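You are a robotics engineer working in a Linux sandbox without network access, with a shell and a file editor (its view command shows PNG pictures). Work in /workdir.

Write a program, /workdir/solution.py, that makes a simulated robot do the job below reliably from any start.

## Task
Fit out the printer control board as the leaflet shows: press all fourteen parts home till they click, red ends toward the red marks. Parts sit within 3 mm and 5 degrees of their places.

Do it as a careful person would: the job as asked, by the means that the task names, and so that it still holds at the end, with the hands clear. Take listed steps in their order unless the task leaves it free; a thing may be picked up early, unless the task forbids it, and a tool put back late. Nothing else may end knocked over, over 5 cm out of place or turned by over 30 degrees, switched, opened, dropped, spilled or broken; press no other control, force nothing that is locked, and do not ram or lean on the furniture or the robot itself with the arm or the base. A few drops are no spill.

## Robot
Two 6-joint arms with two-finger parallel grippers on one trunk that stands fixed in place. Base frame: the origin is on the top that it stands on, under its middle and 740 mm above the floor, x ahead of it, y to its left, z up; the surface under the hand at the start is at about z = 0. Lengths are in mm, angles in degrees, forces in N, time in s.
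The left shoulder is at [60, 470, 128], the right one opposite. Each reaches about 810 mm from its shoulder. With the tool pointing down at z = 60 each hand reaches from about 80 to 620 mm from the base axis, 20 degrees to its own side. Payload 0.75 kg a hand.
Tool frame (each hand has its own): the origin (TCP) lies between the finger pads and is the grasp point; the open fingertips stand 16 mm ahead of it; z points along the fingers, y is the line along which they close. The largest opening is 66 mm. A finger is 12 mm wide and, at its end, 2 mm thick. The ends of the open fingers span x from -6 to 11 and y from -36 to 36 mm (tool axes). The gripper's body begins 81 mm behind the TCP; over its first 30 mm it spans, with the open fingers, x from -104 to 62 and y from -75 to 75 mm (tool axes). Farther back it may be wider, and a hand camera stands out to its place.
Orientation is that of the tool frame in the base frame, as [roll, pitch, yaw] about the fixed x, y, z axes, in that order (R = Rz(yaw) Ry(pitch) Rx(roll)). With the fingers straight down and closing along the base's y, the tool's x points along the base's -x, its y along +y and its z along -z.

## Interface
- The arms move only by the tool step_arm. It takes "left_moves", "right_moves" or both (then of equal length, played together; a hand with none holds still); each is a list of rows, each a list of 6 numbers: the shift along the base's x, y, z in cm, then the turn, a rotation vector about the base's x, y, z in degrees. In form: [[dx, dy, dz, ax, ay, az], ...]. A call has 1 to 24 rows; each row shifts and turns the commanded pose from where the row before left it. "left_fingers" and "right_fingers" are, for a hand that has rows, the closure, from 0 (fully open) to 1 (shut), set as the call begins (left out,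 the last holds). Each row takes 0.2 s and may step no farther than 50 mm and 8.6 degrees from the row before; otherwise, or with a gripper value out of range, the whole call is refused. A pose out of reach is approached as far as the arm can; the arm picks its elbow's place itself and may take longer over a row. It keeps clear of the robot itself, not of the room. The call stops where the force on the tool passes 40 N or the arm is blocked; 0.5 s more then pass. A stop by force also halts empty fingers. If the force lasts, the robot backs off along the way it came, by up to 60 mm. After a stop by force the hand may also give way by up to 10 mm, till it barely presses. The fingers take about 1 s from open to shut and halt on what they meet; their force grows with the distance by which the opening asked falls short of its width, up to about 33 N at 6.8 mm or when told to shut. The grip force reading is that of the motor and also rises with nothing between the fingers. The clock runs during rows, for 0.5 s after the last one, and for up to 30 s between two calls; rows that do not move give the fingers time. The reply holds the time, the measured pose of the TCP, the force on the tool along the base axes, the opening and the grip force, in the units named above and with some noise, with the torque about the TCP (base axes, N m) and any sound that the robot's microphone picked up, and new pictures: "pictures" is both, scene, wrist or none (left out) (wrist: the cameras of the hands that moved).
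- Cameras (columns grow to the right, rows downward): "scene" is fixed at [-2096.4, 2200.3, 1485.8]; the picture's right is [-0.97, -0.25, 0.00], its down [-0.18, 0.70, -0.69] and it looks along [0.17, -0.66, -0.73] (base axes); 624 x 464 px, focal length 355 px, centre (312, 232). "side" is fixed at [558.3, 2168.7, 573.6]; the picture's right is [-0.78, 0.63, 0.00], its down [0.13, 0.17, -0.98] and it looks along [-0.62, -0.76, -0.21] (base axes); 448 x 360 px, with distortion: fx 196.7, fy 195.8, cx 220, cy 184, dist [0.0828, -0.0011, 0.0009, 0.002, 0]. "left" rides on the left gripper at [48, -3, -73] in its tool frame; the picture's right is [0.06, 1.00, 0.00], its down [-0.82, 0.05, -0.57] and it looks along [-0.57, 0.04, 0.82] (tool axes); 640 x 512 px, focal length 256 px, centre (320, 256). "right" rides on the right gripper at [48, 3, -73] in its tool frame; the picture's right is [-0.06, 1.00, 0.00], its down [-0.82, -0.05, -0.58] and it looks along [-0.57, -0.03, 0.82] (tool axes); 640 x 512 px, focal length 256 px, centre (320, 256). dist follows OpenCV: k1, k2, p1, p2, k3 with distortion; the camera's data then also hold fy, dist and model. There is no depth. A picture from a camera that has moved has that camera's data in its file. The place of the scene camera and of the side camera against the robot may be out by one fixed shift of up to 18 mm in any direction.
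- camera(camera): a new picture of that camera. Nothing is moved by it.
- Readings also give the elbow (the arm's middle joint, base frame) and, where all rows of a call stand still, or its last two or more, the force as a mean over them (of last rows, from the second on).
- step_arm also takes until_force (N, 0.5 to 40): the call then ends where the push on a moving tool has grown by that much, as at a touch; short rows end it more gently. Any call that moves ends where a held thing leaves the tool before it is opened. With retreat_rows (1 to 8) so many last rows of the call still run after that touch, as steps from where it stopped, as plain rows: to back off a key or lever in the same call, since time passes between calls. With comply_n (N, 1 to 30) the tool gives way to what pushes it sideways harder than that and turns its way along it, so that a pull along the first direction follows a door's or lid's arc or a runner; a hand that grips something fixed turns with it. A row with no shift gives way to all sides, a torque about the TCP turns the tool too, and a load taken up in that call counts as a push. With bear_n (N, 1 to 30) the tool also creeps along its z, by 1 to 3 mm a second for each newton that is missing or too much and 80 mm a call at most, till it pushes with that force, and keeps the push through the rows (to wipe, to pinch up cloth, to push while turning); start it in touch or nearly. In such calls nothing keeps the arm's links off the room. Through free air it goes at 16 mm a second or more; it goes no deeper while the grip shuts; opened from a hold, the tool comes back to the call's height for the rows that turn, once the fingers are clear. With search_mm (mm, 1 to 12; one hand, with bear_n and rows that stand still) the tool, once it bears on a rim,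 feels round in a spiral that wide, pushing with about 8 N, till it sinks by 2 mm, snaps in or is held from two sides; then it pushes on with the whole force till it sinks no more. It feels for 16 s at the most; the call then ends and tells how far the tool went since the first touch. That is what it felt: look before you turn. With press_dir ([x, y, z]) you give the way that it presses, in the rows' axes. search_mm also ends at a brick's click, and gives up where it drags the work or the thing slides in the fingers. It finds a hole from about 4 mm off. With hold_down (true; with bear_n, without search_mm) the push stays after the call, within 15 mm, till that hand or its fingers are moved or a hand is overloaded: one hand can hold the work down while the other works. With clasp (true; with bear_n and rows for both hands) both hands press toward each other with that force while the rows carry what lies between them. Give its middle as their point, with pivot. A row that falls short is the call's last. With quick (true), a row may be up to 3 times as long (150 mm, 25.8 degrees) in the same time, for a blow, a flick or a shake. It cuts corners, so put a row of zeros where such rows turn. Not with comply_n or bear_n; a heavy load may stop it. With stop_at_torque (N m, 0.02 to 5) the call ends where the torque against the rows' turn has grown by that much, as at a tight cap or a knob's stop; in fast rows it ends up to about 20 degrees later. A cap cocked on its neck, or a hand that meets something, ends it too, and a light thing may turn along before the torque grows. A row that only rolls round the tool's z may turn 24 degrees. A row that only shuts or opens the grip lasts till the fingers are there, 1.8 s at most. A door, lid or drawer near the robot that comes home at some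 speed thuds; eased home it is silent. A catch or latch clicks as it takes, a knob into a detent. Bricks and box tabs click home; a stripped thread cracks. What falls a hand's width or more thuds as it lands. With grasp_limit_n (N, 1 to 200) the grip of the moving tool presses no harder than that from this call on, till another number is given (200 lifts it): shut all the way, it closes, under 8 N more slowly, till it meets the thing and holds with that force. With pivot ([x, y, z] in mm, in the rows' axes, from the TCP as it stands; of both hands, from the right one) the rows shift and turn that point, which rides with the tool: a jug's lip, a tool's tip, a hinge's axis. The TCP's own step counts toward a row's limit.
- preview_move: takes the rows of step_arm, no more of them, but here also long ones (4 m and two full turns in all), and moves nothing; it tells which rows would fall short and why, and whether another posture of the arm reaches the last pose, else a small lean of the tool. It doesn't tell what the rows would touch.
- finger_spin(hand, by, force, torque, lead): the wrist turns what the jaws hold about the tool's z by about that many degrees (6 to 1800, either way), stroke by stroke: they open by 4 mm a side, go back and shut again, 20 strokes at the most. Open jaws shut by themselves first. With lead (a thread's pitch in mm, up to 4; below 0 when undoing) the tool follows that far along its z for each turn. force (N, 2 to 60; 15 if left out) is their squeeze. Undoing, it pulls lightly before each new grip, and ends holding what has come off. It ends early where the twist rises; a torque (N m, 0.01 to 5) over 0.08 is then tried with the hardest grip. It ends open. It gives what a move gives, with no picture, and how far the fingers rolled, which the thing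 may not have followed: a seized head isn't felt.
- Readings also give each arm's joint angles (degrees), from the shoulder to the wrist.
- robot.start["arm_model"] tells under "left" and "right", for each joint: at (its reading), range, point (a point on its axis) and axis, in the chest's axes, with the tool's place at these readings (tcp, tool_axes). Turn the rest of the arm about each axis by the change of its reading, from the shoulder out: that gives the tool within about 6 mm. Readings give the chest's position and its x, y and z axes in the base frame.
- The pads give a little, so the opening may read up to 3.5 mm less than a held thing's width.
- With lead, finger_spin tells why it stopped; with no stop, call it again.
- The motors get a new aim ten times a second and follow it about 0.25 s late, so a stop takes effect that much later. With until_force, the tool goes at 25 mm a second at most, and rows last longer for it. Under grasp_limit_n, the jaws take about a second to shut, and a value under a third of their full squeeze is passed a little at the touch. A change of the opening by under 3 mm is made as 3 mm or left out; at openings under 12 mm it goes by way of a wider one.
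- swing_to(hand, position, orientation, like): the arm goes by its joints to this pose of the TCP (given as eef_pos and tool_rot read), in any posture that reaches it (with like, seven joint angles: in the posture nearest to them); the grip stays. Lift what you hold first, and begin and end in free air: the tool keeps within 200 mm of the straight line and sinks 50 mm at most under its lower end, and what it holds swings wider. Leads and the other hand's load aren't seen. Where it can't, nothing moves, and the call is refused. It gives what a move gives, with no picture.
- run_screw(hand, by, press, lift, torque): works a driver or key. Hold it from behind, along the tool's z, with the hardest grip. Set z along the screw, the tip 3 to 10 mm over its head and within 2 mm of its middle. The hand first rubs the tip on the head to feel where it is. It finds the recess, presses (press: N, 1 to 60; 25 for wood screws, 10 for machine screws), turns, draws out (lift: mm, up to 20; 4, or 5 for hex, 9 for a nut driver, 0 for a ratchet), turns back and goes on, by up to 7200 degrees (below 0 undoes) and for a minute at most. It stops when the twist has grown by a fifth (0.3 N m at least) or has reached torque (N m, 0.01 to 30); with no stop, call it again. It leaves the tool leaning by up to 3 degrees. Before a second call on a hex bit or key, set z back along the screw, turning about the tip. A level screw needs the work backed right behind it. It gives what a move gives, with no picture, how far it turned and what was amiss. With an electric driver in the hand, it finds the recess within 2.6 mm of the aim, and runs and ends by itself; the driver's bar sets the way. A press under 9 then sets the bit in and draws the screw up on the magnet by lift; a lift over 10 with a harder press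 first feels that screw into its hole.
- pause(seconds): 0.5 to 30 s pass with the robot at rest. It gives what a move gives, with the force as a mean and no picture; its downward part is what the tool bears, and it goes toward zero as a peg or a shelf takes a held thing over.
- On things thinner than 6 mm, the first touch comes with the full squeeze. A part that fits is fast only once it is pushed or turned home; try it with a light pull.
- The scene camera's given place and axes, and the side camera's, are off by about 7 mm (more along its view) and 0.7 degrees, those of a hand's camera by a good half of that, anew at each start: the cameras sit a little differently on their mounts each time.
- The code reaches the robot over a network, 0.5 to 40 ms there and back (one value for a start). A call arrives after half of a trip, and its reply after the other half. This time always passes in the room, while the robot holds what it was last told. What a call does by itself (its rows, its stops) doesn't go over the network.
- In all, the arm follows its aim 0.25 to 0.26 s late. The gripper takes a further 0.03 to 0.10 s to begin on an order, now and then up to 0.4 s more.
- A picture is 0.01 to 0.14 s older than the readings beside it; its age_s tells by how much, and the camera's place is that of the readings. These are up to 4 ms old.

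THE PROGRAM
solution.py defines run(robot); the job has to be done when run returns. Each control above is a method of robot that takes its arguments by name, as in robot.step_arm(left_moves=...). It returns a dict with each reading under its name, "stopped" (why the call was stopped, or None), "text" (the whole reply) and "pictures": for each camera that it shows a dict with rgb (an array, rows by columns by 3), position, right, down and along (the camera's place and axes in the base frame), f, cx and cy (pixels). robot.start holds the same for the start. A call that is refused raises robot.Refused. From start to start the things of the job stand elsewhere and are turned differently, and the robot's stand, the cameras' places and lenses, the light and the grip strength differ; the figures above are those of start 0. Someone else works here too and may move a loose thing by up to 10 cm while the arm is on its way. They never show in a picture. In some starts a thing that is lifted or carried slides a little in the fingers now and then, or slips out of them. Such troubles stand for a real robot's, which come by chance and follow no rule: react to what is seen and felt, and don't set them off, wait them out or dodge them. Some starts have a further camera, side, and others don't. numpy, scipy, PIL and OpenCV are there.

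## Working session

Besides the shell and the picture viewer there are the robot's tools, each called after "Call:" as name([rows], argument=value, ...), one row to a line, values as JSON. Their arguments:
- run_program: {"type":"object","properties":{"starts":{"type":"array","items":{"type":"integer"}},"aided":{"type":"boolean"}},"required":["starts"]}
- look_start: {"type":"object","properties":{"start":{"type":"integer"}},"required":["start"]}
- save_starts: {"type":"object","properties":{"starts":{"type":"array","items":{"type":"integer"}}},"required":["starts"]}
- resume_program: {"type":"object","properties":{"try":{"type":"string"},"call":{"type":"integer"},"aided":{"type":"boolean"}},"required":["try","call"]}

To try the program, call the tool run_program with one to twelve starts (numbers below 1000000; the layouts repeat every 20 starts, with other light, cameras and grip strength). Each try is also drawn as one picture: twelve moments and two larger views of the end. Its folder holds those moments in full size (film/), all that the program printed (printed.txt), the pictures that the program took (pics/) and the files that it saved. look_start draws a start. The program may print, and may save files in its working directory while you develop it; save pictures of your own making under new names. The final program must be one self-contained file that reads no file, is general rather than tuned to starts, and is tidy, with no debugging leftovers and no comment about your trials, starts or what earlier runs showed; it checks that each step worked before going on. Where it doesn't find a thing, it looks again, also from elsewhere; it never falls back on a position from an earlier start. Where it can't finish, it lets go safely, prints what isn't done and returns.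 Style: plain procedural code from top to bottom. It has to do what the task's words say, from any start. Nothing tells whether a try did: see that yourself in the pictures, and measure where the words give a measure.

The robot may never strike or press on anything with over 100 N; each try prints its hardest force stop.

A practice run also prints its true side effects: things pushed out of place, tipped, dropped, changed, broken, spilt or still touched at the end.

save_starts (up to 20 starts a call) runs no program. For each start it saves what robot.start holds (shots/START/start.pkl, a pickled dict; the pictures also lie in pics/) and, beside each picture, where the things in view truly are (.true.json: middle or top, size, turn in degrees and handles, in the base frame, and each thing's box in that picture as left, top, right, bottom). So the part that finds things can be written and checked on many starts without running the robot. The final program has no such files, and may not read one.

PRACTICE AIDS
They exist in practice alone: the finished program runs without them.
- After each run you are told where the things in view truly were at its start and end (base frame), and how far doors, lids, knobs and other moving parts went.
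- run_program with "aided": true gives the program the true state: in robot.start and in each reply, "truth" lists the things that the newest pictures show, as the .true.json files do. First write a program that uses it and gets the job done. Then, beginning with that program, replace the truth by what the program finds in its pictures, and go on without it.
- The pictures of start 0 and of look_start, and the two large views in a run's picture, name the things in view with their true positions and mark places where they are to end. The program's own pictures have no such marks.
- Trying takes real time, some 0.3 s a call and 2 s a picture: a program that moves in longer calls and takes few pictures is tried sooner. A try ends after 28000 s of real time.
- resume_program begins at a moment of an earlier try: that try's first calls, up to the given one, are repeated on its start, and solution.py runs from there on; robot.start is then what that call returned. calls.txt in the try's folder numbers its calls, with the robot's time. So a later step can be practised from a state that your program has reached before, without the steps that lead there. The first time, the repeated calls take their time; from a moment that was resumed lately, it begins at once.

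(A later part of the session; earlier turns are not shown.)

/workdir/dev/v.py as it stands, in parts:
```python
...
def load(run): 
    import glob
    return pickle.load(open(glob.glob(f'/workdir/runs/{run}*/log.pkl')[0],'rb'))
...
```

View /tmp/a.png

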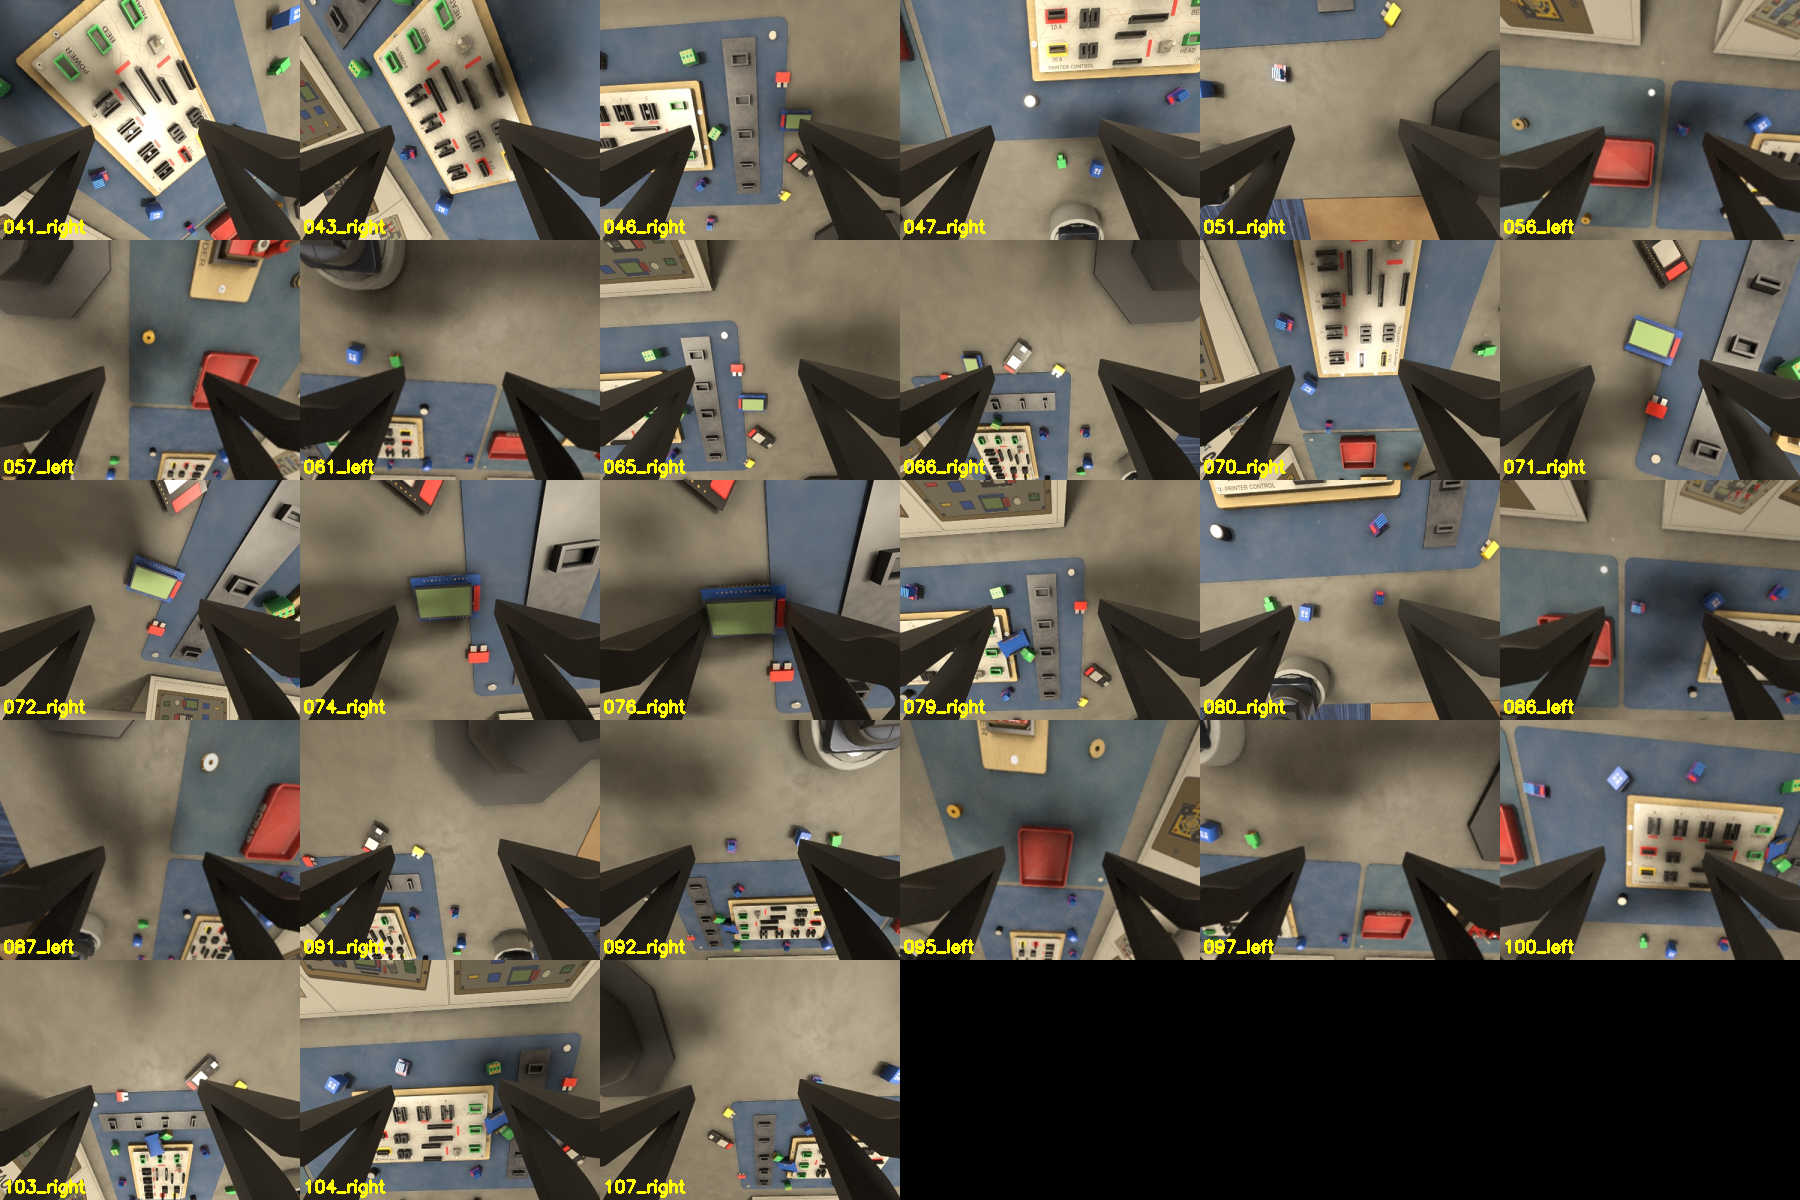

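```bash
cd /workdir; ls runs | awk -F_ '{print $1}' | uniq -c | tr '\n' ' '; echo; ls runs/*/trace.txt | wc -l; cat dev/z_log.py; cat dev/zz_flip.py; cat mk py
```

```text
      1 002       1 003       1 004       2 005       1 006       1 007       2 008       1 009       1 010       2 011       6 013       1 014       4 015       8 016      12 017      12 018       1 019      10 020      12 021       4 022       1 023       1 024      12 025       1 026       4 027      10 028       6 029       4 030       3 031       3 032      10 033       2 034       3 035       3 036      10 037 
106


import pickle, time, sys
np.set_printoptions(suppress=True, precision=1, linewidth=250)
LOG = dict(shots=[], moves=[], notes=[], plays=[]); COUNT = dict(pics=0, calls=0); SUM = []; OUT = open('trace.txt', 'w')
def say(*a): print(f"[{COUNT['calls']}/{len(LOG['shots']) - 1}]", *a, file=OUT, flush=True)
def wrap(name):
    def deco(fn):
        inner = globals()[name]; globals()[name] = lambda *a, **k: fn(inner, *a, **k)
    return deco
def state_of(job):
    return dict(board=job['board'], leaflet=job['leaflet'], seated=dict(job['seated']), loose=[dict(p) for p in job['loose']], arms=[{k: a[k] for k in ('hand', 'zero', 'sag', 'tool', 'mount')} for a in job['arms']])
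def pp(p): return p and f"{p['kind']}{'' if p['pose'][2, 2] > .5 else ' L' if p['pose'][2, 2] > -.5 else ' H'} {middle(p['kind'], p['pose'])} t{p['trust']:.1f}"
JOB = []
@wrap('new_job')
def _(inner, robot):
    JOB.append(inner(robot)); step = robot.step_arm
    class R:
        Refused = robot.Refused; start = robot.start
        def step_arm(self, **k):
            COUNT['calls'] += 1; r = step(**k)
            heard = [l for l in r['text'].split('\n') if 'heard' in l]
            LOG['plays'].append(dict(call=COUNT['calls'], args=k, reply={a: b for a, b in r.items() if a not in ('pictures', 'truth')}))
            if r['stopped'] and 'it sank' not in r['stopped'] and 'as much as was asked' not in r['stopped'] or heard and heard != ['heard: snap']: say('   ', heard, (r['stopped'] or '')[:170])
            if r['stopped'] and 'bear_n' not in k and 'until_force' not in k: SUM.append('!' + r['stopped'].split('): ')[-1][:14])
            return r
    for a in JOB[0]['arms']: a['robot'] = R()
    return JOB[0]
@wrap('take_shot')
def _(inner, arm):
    s = inner(arm); s['n'] = len(LOG['shots'])
    LOG['shots'].append(dict(n=s['n'], call=COUNT['calls'], hand=arm['hand'], q=s['q'], gap=s['gap'], lens=s['lens'], pose=s['pose'], t=arm['reply']['time'], truth=arm['reply'].get('truth'), state=state_of(JOB[0]), png=cv2.imencode('.png', arm['reply']['pictures'][arm['hand']]['rgb'])[1]))
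    return s
@wrap('drive')
def _(inner, arm, path, *a, **k):
    q0, t0 = arm['q'], arm['reply']['time']; r = inner(arm, path, *a, **k)
    LOG['moves'].append(dict(hand=arm['hand'], q0=q0, path=np.array(path), q=arm['q'], aim=arm['aim'], t0=t0, t=arm['reply']['time'], F=arm['force'], ok=r, call=COUNT['calls']))
    return r
@wrap('examine')
def _(inner, job, arm, part, *a):
    r = inner(job, arm, part, *a); say('examine', arm['hand'], pp(part), '->', pp(r)); LOG['shots'][-1]['found'] = r and dict(r)
    if not r: SUM.append('gone')
    return r
@wrap('pick')
def _(inner, job, part, o, *a):
    say('pick', o['arm']['hand'], 'w', o['width'], 'gap', o['gap'], 'tilt', round(np.degrees(np.arccos(-(part['pose'] @ o['grip'])[2, 2]))), 'cost', round(o['cost'], 1), middle(part['kind'], o['place']) if 'place' in o else 'home', 'tip', apply(o['grip'], TIP))
    r = inner(job, part, o, *a)
    if not r: SUM.append('nopick'); say(' NOPICK', [p['reply'][o['arm']['hand'] + '_finger_gap'] for p in LOG['plays'][-4:]])
    elif 'place' in o: SUM.append('stage')
    return r
@wrap('slides_since')
def _(inner, *a):
    r = inner(*a); SLIDE[:] = [r]; return r
SLIDE = []
@wrap('watch_held')
def _(inner, job, arm, held, shot):
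    before = dict(held, marks=None); SLIDE[:] = []; inner(job, arm, held, shot); LOG['shots'][-1]['held'] = dict(held, marks=None, before=before['pose'], was=before, first=held is not (HELD or [0])[0])
    d = twist(frame(-TIP) @ held['pose'] @ inv(before['pose']) @ frame(TIP))[[0, 2, 4]]; slid = norm(d[:2]) > 1.8 and SLIDE
    say('  held', f"fit {held['fit']:.2f}", SLIDE and f"match {SLIDE[0][0]['match']:.2f} " + (f"turn {SLIDE[0][1]['turn']} {SLIDE[0][1]['match']:.2f}" if SLIDE[0][1]['turn'] else ''), d, 'SLID' if slid else '', 'TURNED' if held['turned'] else '', 'tip', apply(inv(held['pose']), TIP), 'gap', arm['gap'])
    if slid: SUM.append(f'slid{norm(d[:2]):.0f}')
    if SLIDE and (held['turned'] or not held['fit']): SUM.append('turned' if held['turned'] else 'unfit')
    HELD[:] = [held]
HELD = []; PLACE = []
@wrap('board_from_here')
def _(inner, job, *a):
    r = inner(job, *a); LOG['shots'][-1]['board'] = r; PLACE[:] = [r]; return r
@wrap('press_home')
def _(inner, job, arm, held, home, *a):
    PRESS[:] = [home]; r = inner(job, arm, held, home, *a); PRESS[:] = []
    if not r: SUM.append('back'); say('  BACK')
    return r
PRESS = []
@wrap('bear_down')
def _(inner, arm, **k):
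    off = lambda: twist(inv(PLACE[0] @ PRESS[0]) @ true_pose(arm) @ HELD[0]['pose']) if PRESS else apply(true_pose(arm), TIP)
    before, clicks = off(), arm['clicks']; r = inner(arm, **k)
    say('  press', arm['clicks'] > clicks, k.get('search_mm', 0), before, off(), arm['gap'], arm['force'])
    if arm['clicks'] == clicks: SUM.append('noclick')
    return r
@wrap('press_again')
def _(inner, *a): SUM.append('again'); return inner(*a)
@wrap('set_down')
def _(inner, job, *a):
    n = len(job['loose']); inner(job, *a)
    if len(job['loose']) == n: SUM.append('LOSS'); say('  LOSS')
@wrap('make_room')
def _(inner, *a): SUM.append('ROOM'); say('ROOM'); return inner(*a)
@wrap('fill_socket')
def _(inner, job, index, *a):
    say('====', index, SOCKETS[index][0]); SUM.append(f'|{index}'); r = inner(job, index, *a)
    if index not in job['seated']: SUM.append('FAIL')
    return r
@wrap('run')
def _(inner, robot):
    t0 = time.process_time()
    try: inner(robot)
    finally:
        LOG['final'] = state_of(JOB[0]); LOG['job'] = {k: v for k, v in JOB[0].items() if k not in ('arms', 'active', 'views')}; pickle.dump(LOG, open('log.pkl', 'wb'))
        print(' '.join(x for i, x in enumerate(SUM) if x[0] != '|' or i + 1 < len(SUM) and SUM[i + 1][0] != '|')); print('cpu', round(time.process_time() - t0), 'pics', len(LOG['shots']), 'seated', len(JOB[0]['seated']))
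@wrap('straighten')
def _(inner, arm, held, place):
    off = lambda: twist(inv(place) @ true_pose(arm) @ held['pose'])
    before, n = off(), COUNT['calls']; inner(arm, held, place)
    if COUNT['calls'] > n: say('  straight', held['kind'], before, off(), arm['force']); SUM.append('straight')


# practice only: stands some parts on their heads before the job
FLIP = ['terminal', 'terminal', 'relay', 'driver']
def dev_grasps(kind, T):
    size, up = KINDS[kind]['size'], T[2, :3]; bottom = outline_of(kind, T)[:, 2].min(); out = []
    for turn in (range(0, 360, 15) if kind == 'knob' and abs(up[2]) > .5 else (90, 270)):
        G = downward((0, 0, (0.4 if kind == 'driver' and up[2] > .5 else 0.55) * size[2]), turn)
        if abs(up @ G[:3, 1]) > 0.3: continue
        level = np.degrees(np.arctan2(up @ G[:3, 0], -up @ G[:3, 2]))
        for lean in (36, 38, -44, -50, -56):
            hand = T @ G @ frame(TIP, (0, lean - level, 0)) @ frame(-TIP)
            hand = raised(hand, max(2 - apply(hand, finger_points(size[0]))[:, 2].min() + bottom, 0))
            out.append(dict(grip=inv(T) @ hand, square=G, width=size[0], firm=False, thin=False, by_edge=False, cost=0))
    return out
def dev_turn(job, part, sides):
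    kind, boxes = part['kind'], obstacles(job, part); best = None
    picks = sorted(pick_options(job, boxes, part['pose'], dev_grasps(kind, part['pose'])), key=lambda o: o['cost'])
    for side in np.array(sides):
        up = part['pose'][2, :3] + 9 * side
        level = frame(turn=Rotation.align_vectors([(0, 0, 1)], [part['pose'][:3, :3] @ up])[0].as_rotvec(degrees=True)) @ part['pose']
        later = [g for g in dev_grasps(kind, level) if g['grip'][2, 2] > 0.55]
        for spot in free_spots(job, boxes, [])[:12]:
            for yaw in range(0, 360, 30):
                T = grounded(job, kind, frame(spot, (0, 0, yaw)) @ frame(-middle(kind, level)) @ level)[0]
                if not side[2] and not [o for o in pick_options(job, boxes, T, later) if o['cost'] < 2.5]: continue
                for o in [g for g in picks if g['grip'][:3, 2] @ side < -0.4 and abs(g['grip'][:3, 1] @ side) < .15][:4]:
                    f = effort(job, o['arm'], boxes, T @ o['grip'], [o['width'] + 8])
                    if f and (not best or o['cost'] + f[0] < best['cost']): best = dict(o, place=T, cost=o['cost'] + f[0])
    if not best: return None
    held = pick(job, part, best, True)
    if not held: return None
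    set_down(job, best['arm'], held, best['place'])
    return job['loose'][-1]
DONE = []
@wrap('fill_socket')
def _(inner, job, index):
    if not DONE:
        DONE.append(1)
        for kind in FLIP:
            for part in sorted(listed(job, kind, 8), key=lambda p: norm(p['pose'][:2, 3] - (230, 0))):
                if part['pose'][2, 2] < .5 or any(norm(middle(kind, part['pose']) - q) < 30 for q in DONE[1:]): continue
                part = examine(job, job['arms'][int(part['pose'][1, 3] < 0)], part)
                part = part and dev_turn(job, part, [(0, 1, 0), (0, -1, 0)])
                if not part: continue
                if kind != 'knob': part = examine(job, job['arms'][int(part['pose'][1, 3] < 0)], part)
                part = part and dev_turn(job, part, [(0, 0, -1)])
                print('flipped', kind, part and middle(kind, part['pose'])); say('FLIPPED', kind)
                if part: DONE.append(middle(kind, part['pose'])); break
        job['loose'] = []; job['looked'][:] = 0; say('SURVEY'); survey(job, lambda: False, 60)
        for p in job['loose']: say('   listed', pp(p), round(p['pose'][2, 2], 1))
        SUM[:] = []
    return inner(job, index)
#!/bin/bash
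# mk [extra dev files...] : builds solution.py
cd /workdir; cat src/[a-y]_*.py "$@" > solution.py; python3 -m py_compile solution.py && wc -l solution.py
#!/bin/bash
export PYTHONPATH=/workdir/dev:$PYTHONPATH OMP_NUM_THREADS=1 OPENBLAS_NUM_THREADS=1
exec python3 "$@"
```

```bash
cd /workdir; for f in $(grep -l "LOSS" runs/*/trace.txt); do echo "== $f  $(tail -1 $(dirname $f)/printed.txt | cut -c1-60)"; grep -n -B3 -A2 "LOSS" $f | cut -c1-150 | head -14; done | head -150; echo; grep -l -i "thud" runs/*/trace.txt | wc -l
```

```text
== runs/015_start20/trace.txt  cpu 207 pics 190 seated 13
31-[119/53]   height 2.0
32-[125/53]   press False [375.   80.2  48. ] [378.   78.1  46.2] 9.0
33-[129/54]   height None
34:[129/54]   LOSS driver [374.2  81.2  22.3] t20.0
35-[131/56] examine left driver [374.2  81.2  22.3] t20.0 -> None
36-[137/58] examine right driver [462.6 -55.7  11.4] t9.9 -> driver [463.  -53.6  10.2] t9.2
== runs/017_start43/trace.txt  cpu 151 pics 145 seated 13
61-[225/78]   press False [-0.5  0.1  5.3 -0.   0.3  0.1] [-1.6  1.1 -0.  -1.   0.  -0.2] 17.8
62-[226/78]     [] stopped in row 2 (left hand): the force on the tool changed by as much as was asked; the commanded pose now lies on the row's line,
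63-[232/78]   BACK
64:[234/78]   LOSS yellow fuse [228.2 -31.2  10.5] t20.0
65-[236/80] examine left yellow fuse [228.2 -31.2  10.5] t20.0 -> None
66-[261/93] ==== 9 red fuse
== runs/025_start85/trace.txt  cpu 231 pics 112 seated 14
10-[66/35]   held fit 0.45 [] [-0.3  0.1 -0. ]   tip [-0.4 -0.9  2.5] gap 51.3
11-[67/35]     [] stopped in row 23 (right hand): the held thing left the tool; the commanded pose is now the measured one
12-[67/35]   BACK
13:[67/35]   LOSS
14-[71/38] examine right processor [ 386.9 -196.8    5.7] t9.7 -> processor [ 386.9 -198.     8.6] t10.4
15-[71/38] pick right w 52 gap 58 tilt 16 cost 1.3 home tip [-0.   0.   3.5]
== runs/029_start128/trace.txt  cpu 197 pics 109 seated 14
4-[55/29]   held fit 0.64 [] [-0.4  0.4  0. ]   tip [0.2 1.3 7.5] gap 44.9
5-[56/29]     [] stopped in row 12 (right hand): the held thing left the tool; the commanded pose is now the measured one
6-[56/29]   BACK
7:[56/29]   LOSS
8-[61/33] examine right display [239.4 -16.2   7. ] t9.8 -> display [238.9 -18.2   7.9] t11.6
9-[61/33] pick right w 46 gap 61 tilt 0 cost 0.2 home tip [-0.  -0.   3.5]

0
```

```bash
cd /workdir; for f in $(grep -l "left the tool" runs/*/trace.txt); do echo "== $f  $(tail -1 $(dirname $f)/printed.txt | cut -c1-60)"; grep -n -B2 -A3 "left the tool" $f | cut -c1-150 | head -8; done | head -100; ls runs/*/trace.txt | sed 's/.*start//; s/\/.*//' | sort -n | uniq | wc -l; ls runs | sed 's/.*start//' | sort -n | uniq | wc -l
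```

```text
== runs/025_start85/trace.txt  cpu 231 pics 112 seated 14
9-[63/33] pick right w 52 gap 66 tilt 1 cost 0.3 home tip [-0.  -0.   3.5]
10-[66/35]   held fit 0.45 [] [-0.3  0.1 -0. ]   tip [-0.4 -0.9  2.5] gap 51.3
11:[67/35]     [] stopped in row 23 (right hand): the held thing left the tool; the commanded pose is now the measured one
12-[67/35]   BACK
13-[67/35]   LOSS
14-[71/38] examine right processor [ 386.9 -196.8    5.7] t9.7 -> processor [ 386.9 -198.     8.6] t10.4
== runs/029_start128/trace.txt  cpu 197 pics 109 seated 14
3-[48/27] pick right w 46 gap 52 tilt 8 cost 2.8 home tip [-0.  -0.   3.5]
4-[55/29]   held fit 0.64 [] [-0.4  0.4  0. ]   tip [0.2 1.3 7.5] gap 44.9
5:[56/29]     [] stopped in row 12 (right hand): the held thing left the tool; the commanded pose is now the measured one
6-[56/29]   BACK
7-[56/29]   LOSS
8-[61/33] examine right display [239.4 -16.2   7. ] t9.8 -> display [238.9 -18.2   7.9] t11.6
92
132
```

```bash
cd /workdir; python3 -c "
import cv2,numpy as np
ims=[cv2.resize(cv2.imread(f'runs/037_start225/pics/{n}_right.png')[100:330,180:480],None,fx=2,fy=2,interpolation=cv2.INTER_CUBIC) for n in ('074','076','079')]
cv2.imwrite('/tmp/a.png',np.hstack(ims))"; sed -n 58,80p runs/037_start225/calls.txt; cat runs/037_start225/pics/076_right.json; cat runs/037_start225/pics/074_right.json
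```

```text
58 354.3 s step_arm
59 366.7 s step_arm
60 377.1 s step_arm
61 382.4 s step_arm
62 383.1 s step_arm
63 393.3 s step_arm
64 402.5 s step_arm
65 406.9 s step_arm
66 419.2 s step_arm
67 420.4 s step_arm
68 429.3 s step_arm
69 432.1 s step_arm
70 445.8 s step_arm
71 446.9 s step_arm
72 451.3 s step_arm
73 462.4 s step_arm
74 475.9 s step_arm
75 478.8 s step_arm
76 489.6 s step_arm
77 493.9 s step_arm
78 506.0 s step_arm
79 515.6 s step_arm
80 516.9 s step_arm
{"position": [305.5, -299.9, 90.8], "right": [0.0985, 0.9951, -0.0107], "down": [0.7936, -0.072, 0.6042], "along": [0.6005, -0.0681, -0.7967], "f": 256.2, "cx": 320.0, "cy": 256.0, "age_s": 0.099}{"position": [306.6, -300.3, 112.9], "right": [0.1066, 0.9942, -0.0077], "down": [0.7977, -0.0809, 0.5976], "along": [0.5936, -0.0699, -0.8018], "f": 256.2, "cx": 320.0, "cy": 256.0, "age_s": 0.101}
```

View /tmp/a.png

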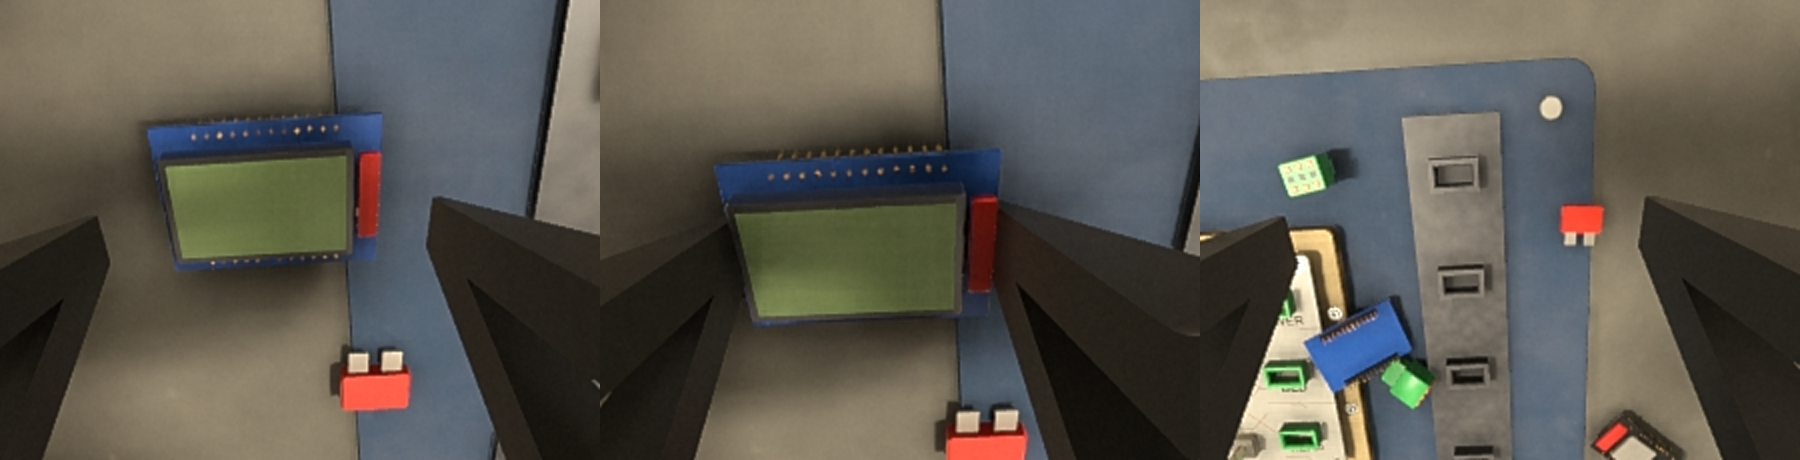

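```bash
cd /workdir; python3 - <<'E'
import glob,json,os
for f in sorted(glob.glob('runs/037_start221/pics/*.json'),key=lambda f:int(os.path.basename(f).split('_')[0])):
    if 'true' in f or 'scene' in f or 'side' in f: continue
    d=json.load(open(f))
    if d['position'][0]>430 and d['position'][2]<160: print(os.path.basename(f),d['position'],d['along'])
E
cat src/g_calib.py | head -5; ls runs/037_start221/pics | grep -c png
```

```text
137_left.json [430.6, 127.7, 138.8] [-0.5892, 0.0001, -0.808]
176_right.json [459.0, -62.4, 147.9] [-0.0136, 0.0444, -0.9989]
200_left.json [451.3, 41.6, 146.3] [0.3556, 0.6211, -0.6985]
201_left.json [487.5, 125.2, 155.4] [-0.046, 0.1305, -0.9904]
203_left.json [526.7, 152.2, 108.0] [-0.4475, -0.6286, -0.636]
209_left.json [530.3, 149.9, 86.6] [-0.4738, -0.6114, -0.6338]
210_left.json [529.1, 152.1, 103.9] [-0.4777, -0.6092, -0.6329]
272_right.json [488.1, -122.5, 151.2] [0.0486, -0.167, -0.9848]
273_right.json [432.0, -44.5, 139.2] [0.5314, -0.5148, -0.6728]
275_right.json [460.2, -142.5, 98.2] [0.3175, 0.5825, -0.7483]
283_right.json [454.8, -138.4, 83.6] [0.3143, 0.5999, -0.7358]
372_left.json [434.9, 53.1, 92.0] [0.8495, -0.0226, -0.5271]
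374_left.json [434.2, 52.8, 69.4] [0.8537, -0.0228, -0.5203]
406_right.json [456.1, -113.6, 150.7] [0.0217, 0.0476, -0.9986]
407_right.json [431.7, 0.4, 156.2] [0.1881, -0.6372, -0.7474]
409_right.json [442.9, -102.8, 114.8] [0.375, 0.557, -0.741]
415_right.json [441.8, -100.6, 97.9] [0.3646, 0.5559, -0.747]


# Pictures, and measuring the arms against the board.

def take_shot(arm):
143
```

View /workdir/runs/037_start221/film.png

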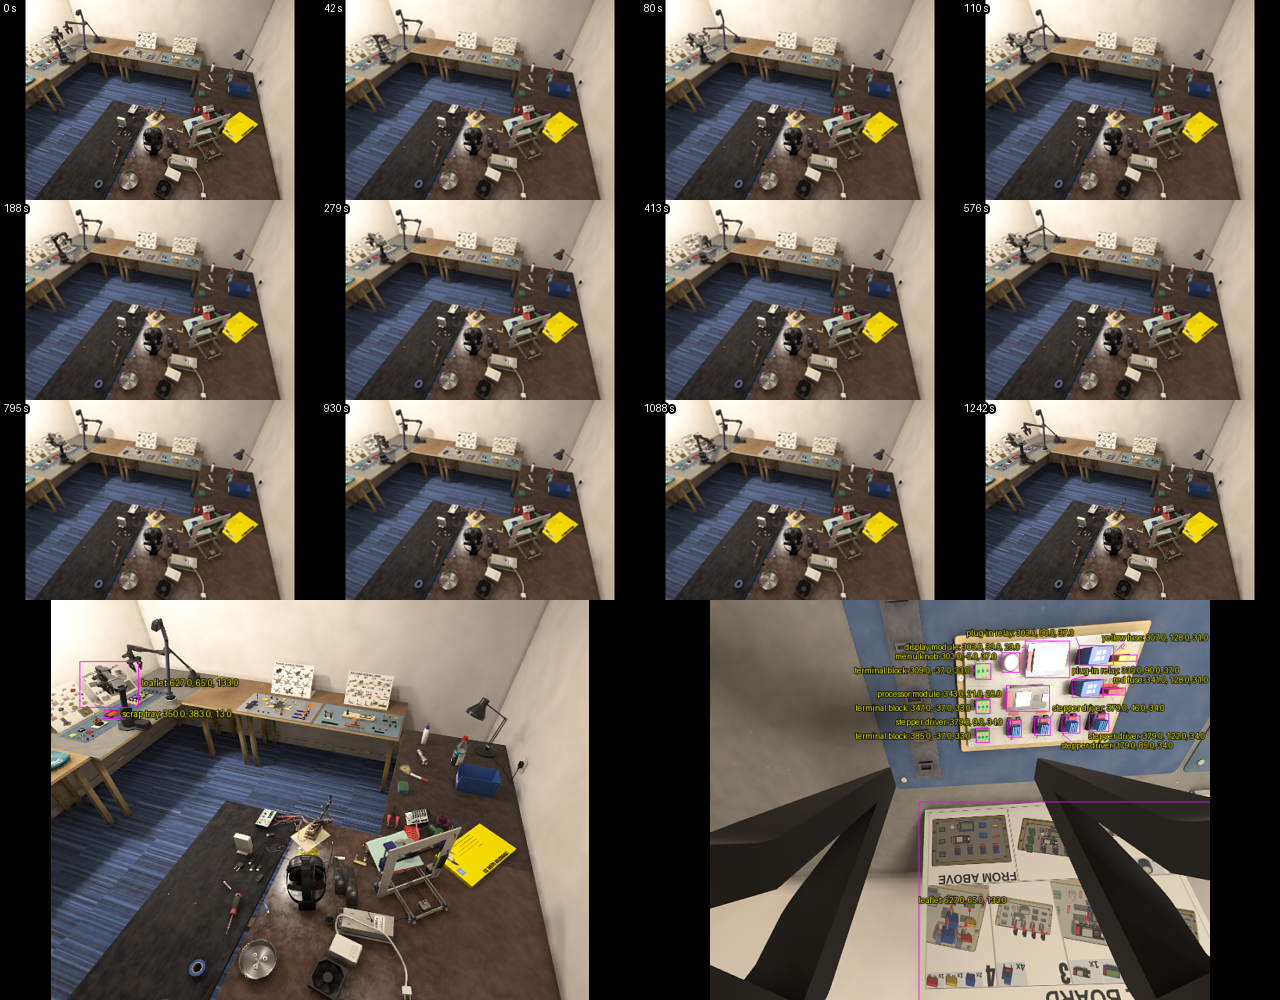

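```bash
cd /workdir; python3 - <<'E'
import cv2,numpy as np,glob
ns=['200_left','201_left','203_left','209_left','210_left']+[f.split('/')[-1][:-4] for f in sorted(glob.glob('runs/037_start221/pics/3[67]*_left.png'))]
ims=[]
for n in ns[:12]:
    im=cv2.resize(cv2.imread(f'runs/037_start221/pics/{n}.png'),(400,320),interpolation=cv2.INTER_AREA); cv2.putText(im,n,(3,312),0,0.55,(0,255,255),2); ims.append(im)
while len(ims)%4: ims.append(np.zeros_like(ims[0]))
cv2.imwrite('/tmp/a.png',np.vstack([np.hstack(ims[i:i+4]) for i in range(0,len(ims),4)]))
E
cat src/g_calib.py
```

```text
# Pictures, and measuring the arms against the board.

def take_shot(arm):
    """The picture in the last reply, or else a new one."""
    if arm['hand'] not in (arm['reply'].get('pictures') or {}):
        play(arm, REST * 2, picture=True)
    picture = arm['reply']['pictures'][arm['hand']]
    rgb, f, cx, cy = picture['rgb'], picture['f'], picture['cx'], picture['cy']
    if picture.get('dist') is not None:
        lenses = [np.array([[f, 0, cx - 0.5], [0, fy, cy - 0.5], [0, 0, 1.0]]) for fy in (picture.get('fy', f), f)]
        rgb = cv2.undistort(rgb, lenses[0], np.array(picture['dist'], float), None, lenses[1])
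    return place_shot(arm, dict(rgb=rgb.astype('f'), lens=np.array([f, cx, cy], float), q=arm['q'], gap=arm['gap']))


def place_shot(arm, shot):
    """Sets where the camera was and what the fingers hide."""
    shot['pose'] = true_pose(arm, shot['q']) @ arm['mount']
    shot['up'] = shot['pose'][2, :3]
    shot['hidden'] = grow(cover_of(shot, [(fingers(shot['gap']) + knuckles(shot['gap']), inv(arm['mount']))]), 3)
    return shot


def measure_mount(arm, shots):
    """Finds the camera's place on the hand from the fingers' outline in these pictures."""
    T = inv(arm['mount'])
    dark = [cv2.resize(np.clip(1 - np.ptp(s['rgb'], axis=2) / 14, -1, 1).clip(max=np.clip((100 - s['rgb'].max(2)) / 25, -1, 1)),
                       None, fx=0.5, fy=0.5, interpolation=cv2.INTER_AREA) for s in shots]
    found = []
    for along in range(-24, 25, 3):
        guess = frame((0, 0, along)) @ T
        match = 0
        for shot, darkness in zip(shots, dark):
            height, width = shot['hidden'].shape
            drawn = (render([(fingers(shot['gap']), guess)], shot['lens'], (0, 0, width, height), 0.5, shot['up'])[1] > 0).astype('f')
            outline = drawn - cv2.GaussianBlur(drawn, (0, 0), 5)
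            match = match + cv2.matchTemplate(np.pad(darkness, 14, 'edge'), outline, cv2.TM_CCORR) / norm(outline)
        _, score, _, at = cv2.minMaxLoc(match)
        found.append((score, frame((*(2 * (np.array(at) - 14) / shots[0]['lens'][0] * apply(guess, (0, 0, -5))[2]), 0)) @ guess))
    T = max(found, key=lambda f: f[0])[1]
    for reaches in ((12, 8, 5), (4, 3, 2), (2, 2)):
        total, weighted = np.diag(np.full(6, 0.01)), np.zeros(6)
        for shot in shots:
            bare = dict(shot, hidden=grow(cover_of(shot, [(knuckles(shot['gap']), T)]), 4))
            fitted, score, information = fit_pose(bare, fingers(shot['gap']), T, [3, 3, 3, 2, 2, 2], reaches, own_colours=True)
            total, weighted = total + information * score, weighted + information * score @ twist(inv(T) @ fitted)
        x = np.linalg.solve(total, weighted)
        T = T @ frame(x[:3], x[3:])
    arm['mount'] = inv(T)


def turn_columns(T, places, axes):
    """How a pose moves, in its own frame, for a degree about each of these axes."""
    return np.c_[np.radians(np.cross(axes, T[:3, 3] - places)) @ T[:3, :3], axes @ T[:3, :3]].T


def calibrate(job):
    """Fits the joints' zeros, their sag, the tools' offsets and the board's place to all sights of the board."""
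    spread = np.r_[[300, 300, 1.5, 0.1, 0.1, 30], [3, 1.5, 1.5, 3, 3, 3, 0.01, 0.05, 0.15, 0.2, 0.2, 0.01, 1, 1, 1.5, 0.5, 0.5, 0.5] * 2]
    for _ in range(4):
        board = job['board']
        H = np.diag(spread ** -2)
        b = H @ np.concatenate([[0, 0, BOARD_HEIGHT - board[2, 3], *-twist(board)[3:5], 0]]
                               + [np.r_[-arm['zero'], SAG - arm['sag'], -twist(arm['tool'])] for arm in job['arms']])
        for index, q, seen, weight in job['sights']:
            arm = job['arms'][index]
            load, tool = weights(arm['hand'], q), true_pose(arm, q)
            places, axes, _ = linkage(arm['hand'], q + arm['zero'] + arm['sag'] * load)
            miss = twist(inv(board) @ tool @ arm['mount'] @ seen)
            joints = turn_columns(board, places, axes)
            J = np.zeros((6, len(spread)))
            J[:, :6] = np.eye(6)
            J[:, 6 + 18 * index:24 + 18 * index] = -np.c_[joints, joints * load, np.vstack([board[:3, :3].T @ tool[:3, :3], np.zeros((3, 3))]),
                                                         turn_columns(board, tool[:3, 3], tool[:3, :3].T)]
            weight = weight / (1 + miss @ weight @ miss / 30) ** (0.5 * (len(job['sights']) > 4))
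            H, b = H + J.T @ weight @ J, b + J.T @ weight @ miss
        x = np.linalg.solve(H, b)
        job['board'] = board @ frame(x[:3], x[3:6])
        for arm, y in zip(job['arms'], x[6:].reshape(2, 18)):
            arm.update(zero=arm['zero'] + y[:6], sag=arm['sag'] + y[6:12], tool=arm['tool'] @ frame(y[12:15], y[15:]))


def board_solids(job):
    return BOARD + [solid for kind, T in job['seated'].values() for solid in moved(KINDS[kind]['solids'], T)]


def sight_board(job, arm, shot, guesses, reaches, spread):
    """Fits the board in a picture and keeps the sight for calibration. Gives its pose in the camera, or None."""
    best = None, 0, None
    for guess in guesses:
        best = max(best, fit_pose(shot, board_solids(job), guess, spread, reaches), key=lambda fit: fit[1])
        if best[1] > 0.6:
            break
    if best[1] < 0.42:
        return None
    noise = inv(best[2] + np.diag(np.array(spread) ** -2.0) / 100) + np.diag([0.5, 0.5, 0.5, 0.15, 0.15, 0.1]) ** 2
    job['sights'].append((int(arm is job['arms'][1]), shot['q'], best[0], inv(noise)))
    return best[0]


def search_board(job, arm, shot, places):
    seen = sight_board(job, arm, shot, search_pose(shot, BOARD, GROUND, places), (8, 5, 3, 2), [30, 30, 30, 8, 8, 8])
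    if seen is not None:
        if len(job['sights']) == 1:
            found = twist(shot['pose'] @ seen)
            job['board'] = frame((*found[:2], BOARD_HEIGHT), (0, 0, found[5]))
        calibrate(job)
    return seen is not None


def around(T):
    return [T @ frame((x, y, 0)) for x, y in ((0, 0), (30, 0), (-30, 0), (0, 30), (0, -30))]


def viewing(arm, target, distance, yaw, tilt, roll=0, slant=20):
    """The tool pose from which the camera has a place at this distance, so many degrees off the fingers' direction."""
    T = downward((0, 0, 0), yaw, tilt, roll)
    ray = np.array([-np.sin(np.radians(slant)), 0, np.cos(np.radians(slant))])
    return frame(target - apply(T, arm['mount'][:3, 3] + distance * ray)) @ T


def usable_view(job, arm, boxes, T, height):
    return (strain(job, arm, backward(arm['hand'], T) - arm['zero']) < 0.8 and apply(T, finger_points(66))[:, 2].min() > floor_of(job) + height
            and min(room(job, boxes, T, 66)) > 20)


def find_board(job, arm):
    """Looks over the table till the board is seen."""
    side = SIDE[arm['hand']]
    for x, y, yaw in ((340, 110, 0), (280, 160, 0), (300, 260, 0), (220, 60, 0)):
        travel(job, arm, drawn_in(arm, downward((x, y * side, 190), yaw)), picture=True)
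        shot = take_shot(arm)
        places = [frame((a, b, BOARD_HEIGHT)) for a in (250, 310, 370) for b in range(-240, 241, 60)]
        if job['sights']:
            places = around(job['board'])
        if search_board(job, arm, shot, places):
            return True
    return False


def measure_arm(job, arm):
    """Finds the camera's mount and the board, then views the board from postures that differ widely."""
    shots = arm['shots']
    for closure, x in ((0.6, 290), (0.0, 330)):
        travel(job, arm, drawn_in(arm, downward((x, 130 * SIDE[arm['hand']], 200), 0, -8)), picture=True, **{arm['hand'] + '_fingers': closure})
        shots.append(take_shot(arm))
    measure_mount(arm, shots)
    if not find_board(job, arm):
        return False
    boxes, views, used = obstacles(job), [], [arm['q']]
    for distance in (190, 230, 280, 340, 400):
        views += [T for yaw in range(0, 360, 30) for tilt in (-30, -10, 10) for roll in (-20, 0, 20)
                  for T in [viewing(arm, job['board'][:3, 3], distance, yaw, tilt, roll)] if usable_view(job, arm, boxes, T, 90)]
        if len(views) > 25:
            break
    for _ in range(min(6, len(views))):
        T = views.pop(int(np.argmax([min(norm((backward(arm['hand'], T) - q) * (2, 2, 1, 1, 1, 0.4)) for q in used) for T in views])))
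        travel(job, arm, T, picture=True)
        used.append(arm['q'])
        shot = take_shot(arm)
        shots.append(shot)
        search_board(job, arm, shot, around(job['board']))
    before = arm['mount']
    measure_mount(arm, shots)
    arm['tool'] = arm['tool'] @ before @ inv(arm['mount'])
    calibrate(job)
    return True
```

View /tmp/a.png

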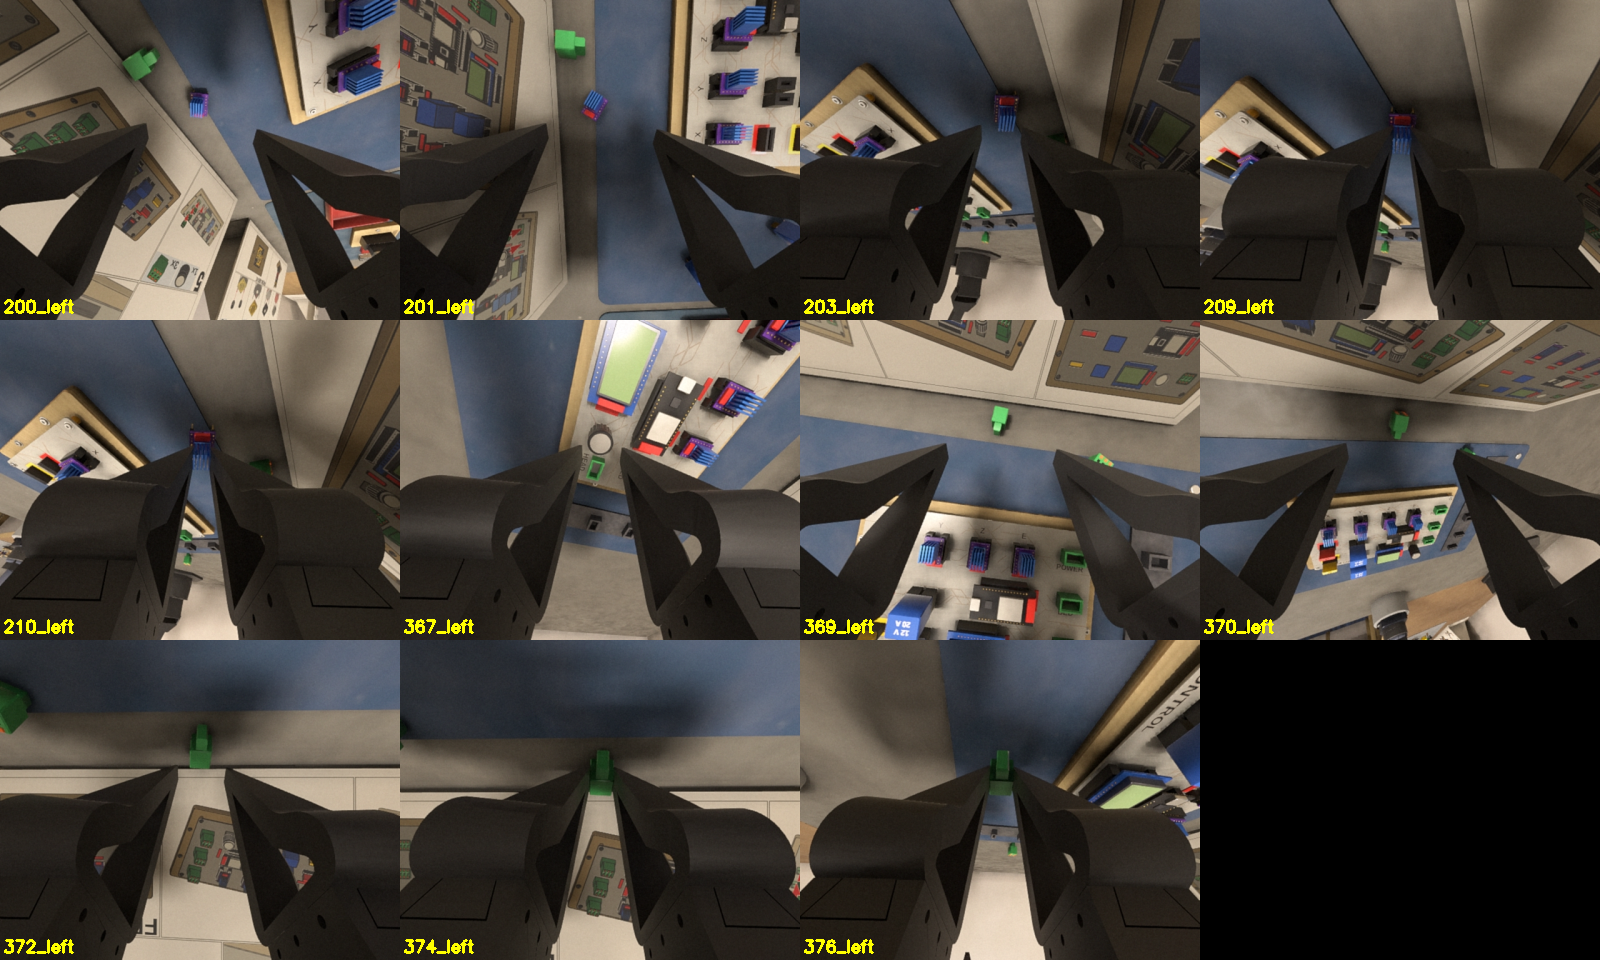

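```bash
cd /workdir; cp -r src /tmp/src_c; ./mk dev/z_log.py
```

```text
1852 solution.py
```

Call:
run_program(starts=[221,225], aided=true)

```text
start 221: the program ran to its end; ended at 1172 s after 374 calls; force stops 0; side effects: none; picture: runs/038_start221/film.png
truly, at the start (base frame, mm): stepper driver middle [486.0, 97.0, 12.0], turned 148.0 degrees; stepper driver middle [451.0, -3.0, 14.0], turned -177.0 degrees; plug-in relay middle [383.0, 254.0, 17.0], turned 38.0 degrees; yellow fuse middle [483.0, -96.0, 5.0], turned 157.0 degrees; plug-in relay middle [294.0, 221.0, 17.0], turned -44.0 degrees; terminal block middle [505.0, 46.0, 9.0], turned -163.0 degrees; terminal block middle [472.0, -55.0, 14.0], turned 60.0 degrees; terminal block middle [282.0, -204.0, 12.0], turned 80.0 degrees; display module middle [243.0, 58.0, 10.0], turned 13.0 degrees; scrap tray middle [350.0, 383.0, 13.0], turned -90.0 degrees; leaflet middle [617.0, 66.0, 133.0], turned -89.0 degrees; new gear middle [215.0, 452.0, 9.0], turned -90.0 degrees; worn gear middle [405.0, 538.0, 9.0], turned -90.0 degrees
truly, at the end (base frame, mm): stepper driver middle [379.0, 123.0, 34.0], turned -90.0 degrees; stepper driver middle [379.0, 9.0, 34.0], turned -90.0 degrees; stepper driver middle [379.0, 84.0, 34.0], turned -90.0 degrees; stepper driver middle [379.0, 47.0, 34.0], turned -90.0 degrees; red fuse middle [341.0, 127.0, 31.0], turned 91.0 degrees; plug-in relay middle [335.0, 90.0, 37.0], turned 90.0 degrees; yellow fuse middle [307.0, 127.0, 31.0], turned -90.0 degrees; plug-in relay middle [303.0, 90.0, 37.0], turned 90.0 degrees; terminal block middle [385.0, -37.0, 33.0], turned -92.0 degrees; terminal block middle [347.0, -37.0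, 33.0], turned 90.0 degrees; terminal block middle [309.0, -37.0, 33.0], turned 90.0 degrees; processor module middle [343.0, 21.0, 28.0], turned -90.0 degrees; display module middle [303.0, 39.0, 30.0], turned -90.0 degrees; menu knob middle [303.0, -5.0, 37.0], turned -52.0 degrees; scrap tray middle [350.0, 383.0, 13.0], turned -90.0 degrees; leaflet middle [617.0, 66.0, 133.0], turned -89.0 degrees
All fourteen parts clicked home and show in their sockets.
|0 stage |6 stage |7 stage |8 unfit |11 stage
cpu 172 pics 120 seated 14

start 225: the program ran to its end; ended at 1117 s after 328 calls; force stops 0; side effects: none; picture: runs/038_start225/film.png
truly, at the start (base frame, mm): stepper driver middle [244.0, -141.0, 14.0], turned -144.0 degrees; stepper driver middle [450.0, -28.0, 14.0], turned -115.0 degrees; stepper driver middle [414.0, 185.0, 14.0], turned -7.0 degrees; red fuse middle [411.0, -287.0, 5.0], turned 86.0 degrees; plug-in relay middle [432.0, 73.0, 17.0], turned -42.0 degrees; terminal block middle [342.0, -183.0, 14.0], turned 142.0 degrees; terminal block middle [444.0, -163.0, 14.0], turned -80.0 degrees; processor module middle [277.0, -322.0, 7.0], turned 48.0 degrees; display module middle [352.0, -308.0, 8.0], turned 86.0 degrees; worn gear middle [405.0, 438.0, 9.0], turned -90.0 degrees; leaflet middle [619.0, 468.0, 133.0], turned -90.0 degrees; cooling fan middle [380.0, 588.0, 7.0], turned -90.0 degrees; scrap tray middle [350.0, 283.0, 13.0], turned -90.0 degrees; leaflet middle [619.0, -52.0, 133.0], turned -90.0 degrees
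truly, at the end (base frame, mm): stepper driver middle [379.0, -15.0, 34.0], turned -90.0 degrees; stepper driver middle [379.0, 23.0, 34.0], turned -90.0 degrees; stepper driver middle [379.0, -91.0, 34.0], turned -90.0 degrees; stepper driver middle [379.0, -53.0, 34.0], turned -90.0 degrees; red fuse middle [341.0, 28.0, 31.0], turned 90.0 degrees; plug-in relay middle [335.0, -10.0, 37.0], turned 90.0 degrees; yellow fuse middle [307.0, 28.0, 31.0], turned 90.0 degrees; plug-in relay middle [303.0, -11.0, 37.0], turned 89.0 degrees; terminal block middle [385.0, -136.0, 33.0], turned 88.0 degrees; terminal block middle [309.0, -136.0, 33.0], turned 90.0 degrees; terminal block middle [347.0, -136.0, 33.0], turned -90.0 degrees; processor module middle [343.0, -78.0, 28.0], turned -90.0 degrees; display module middle [303.0, -60.0, 29.0], turned -90.0 degrees; menu knob middle [303.0, -104.0, 37.0], turned 65.0 degrees; scrap tray middle [350.0, 283.0, 13.0], turned -90.0 degrees; leaflet middle [619.0, -52.0, 133.0], turned -90.0 degrees
All fourteen parts clicked home and show in their sockets.
|3 nopick |4 gone |5 noclick |6 straight |7 stage straight |8 slid2 |11 stage |13 slid2
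cpu 179 pics 119 seated 14
```

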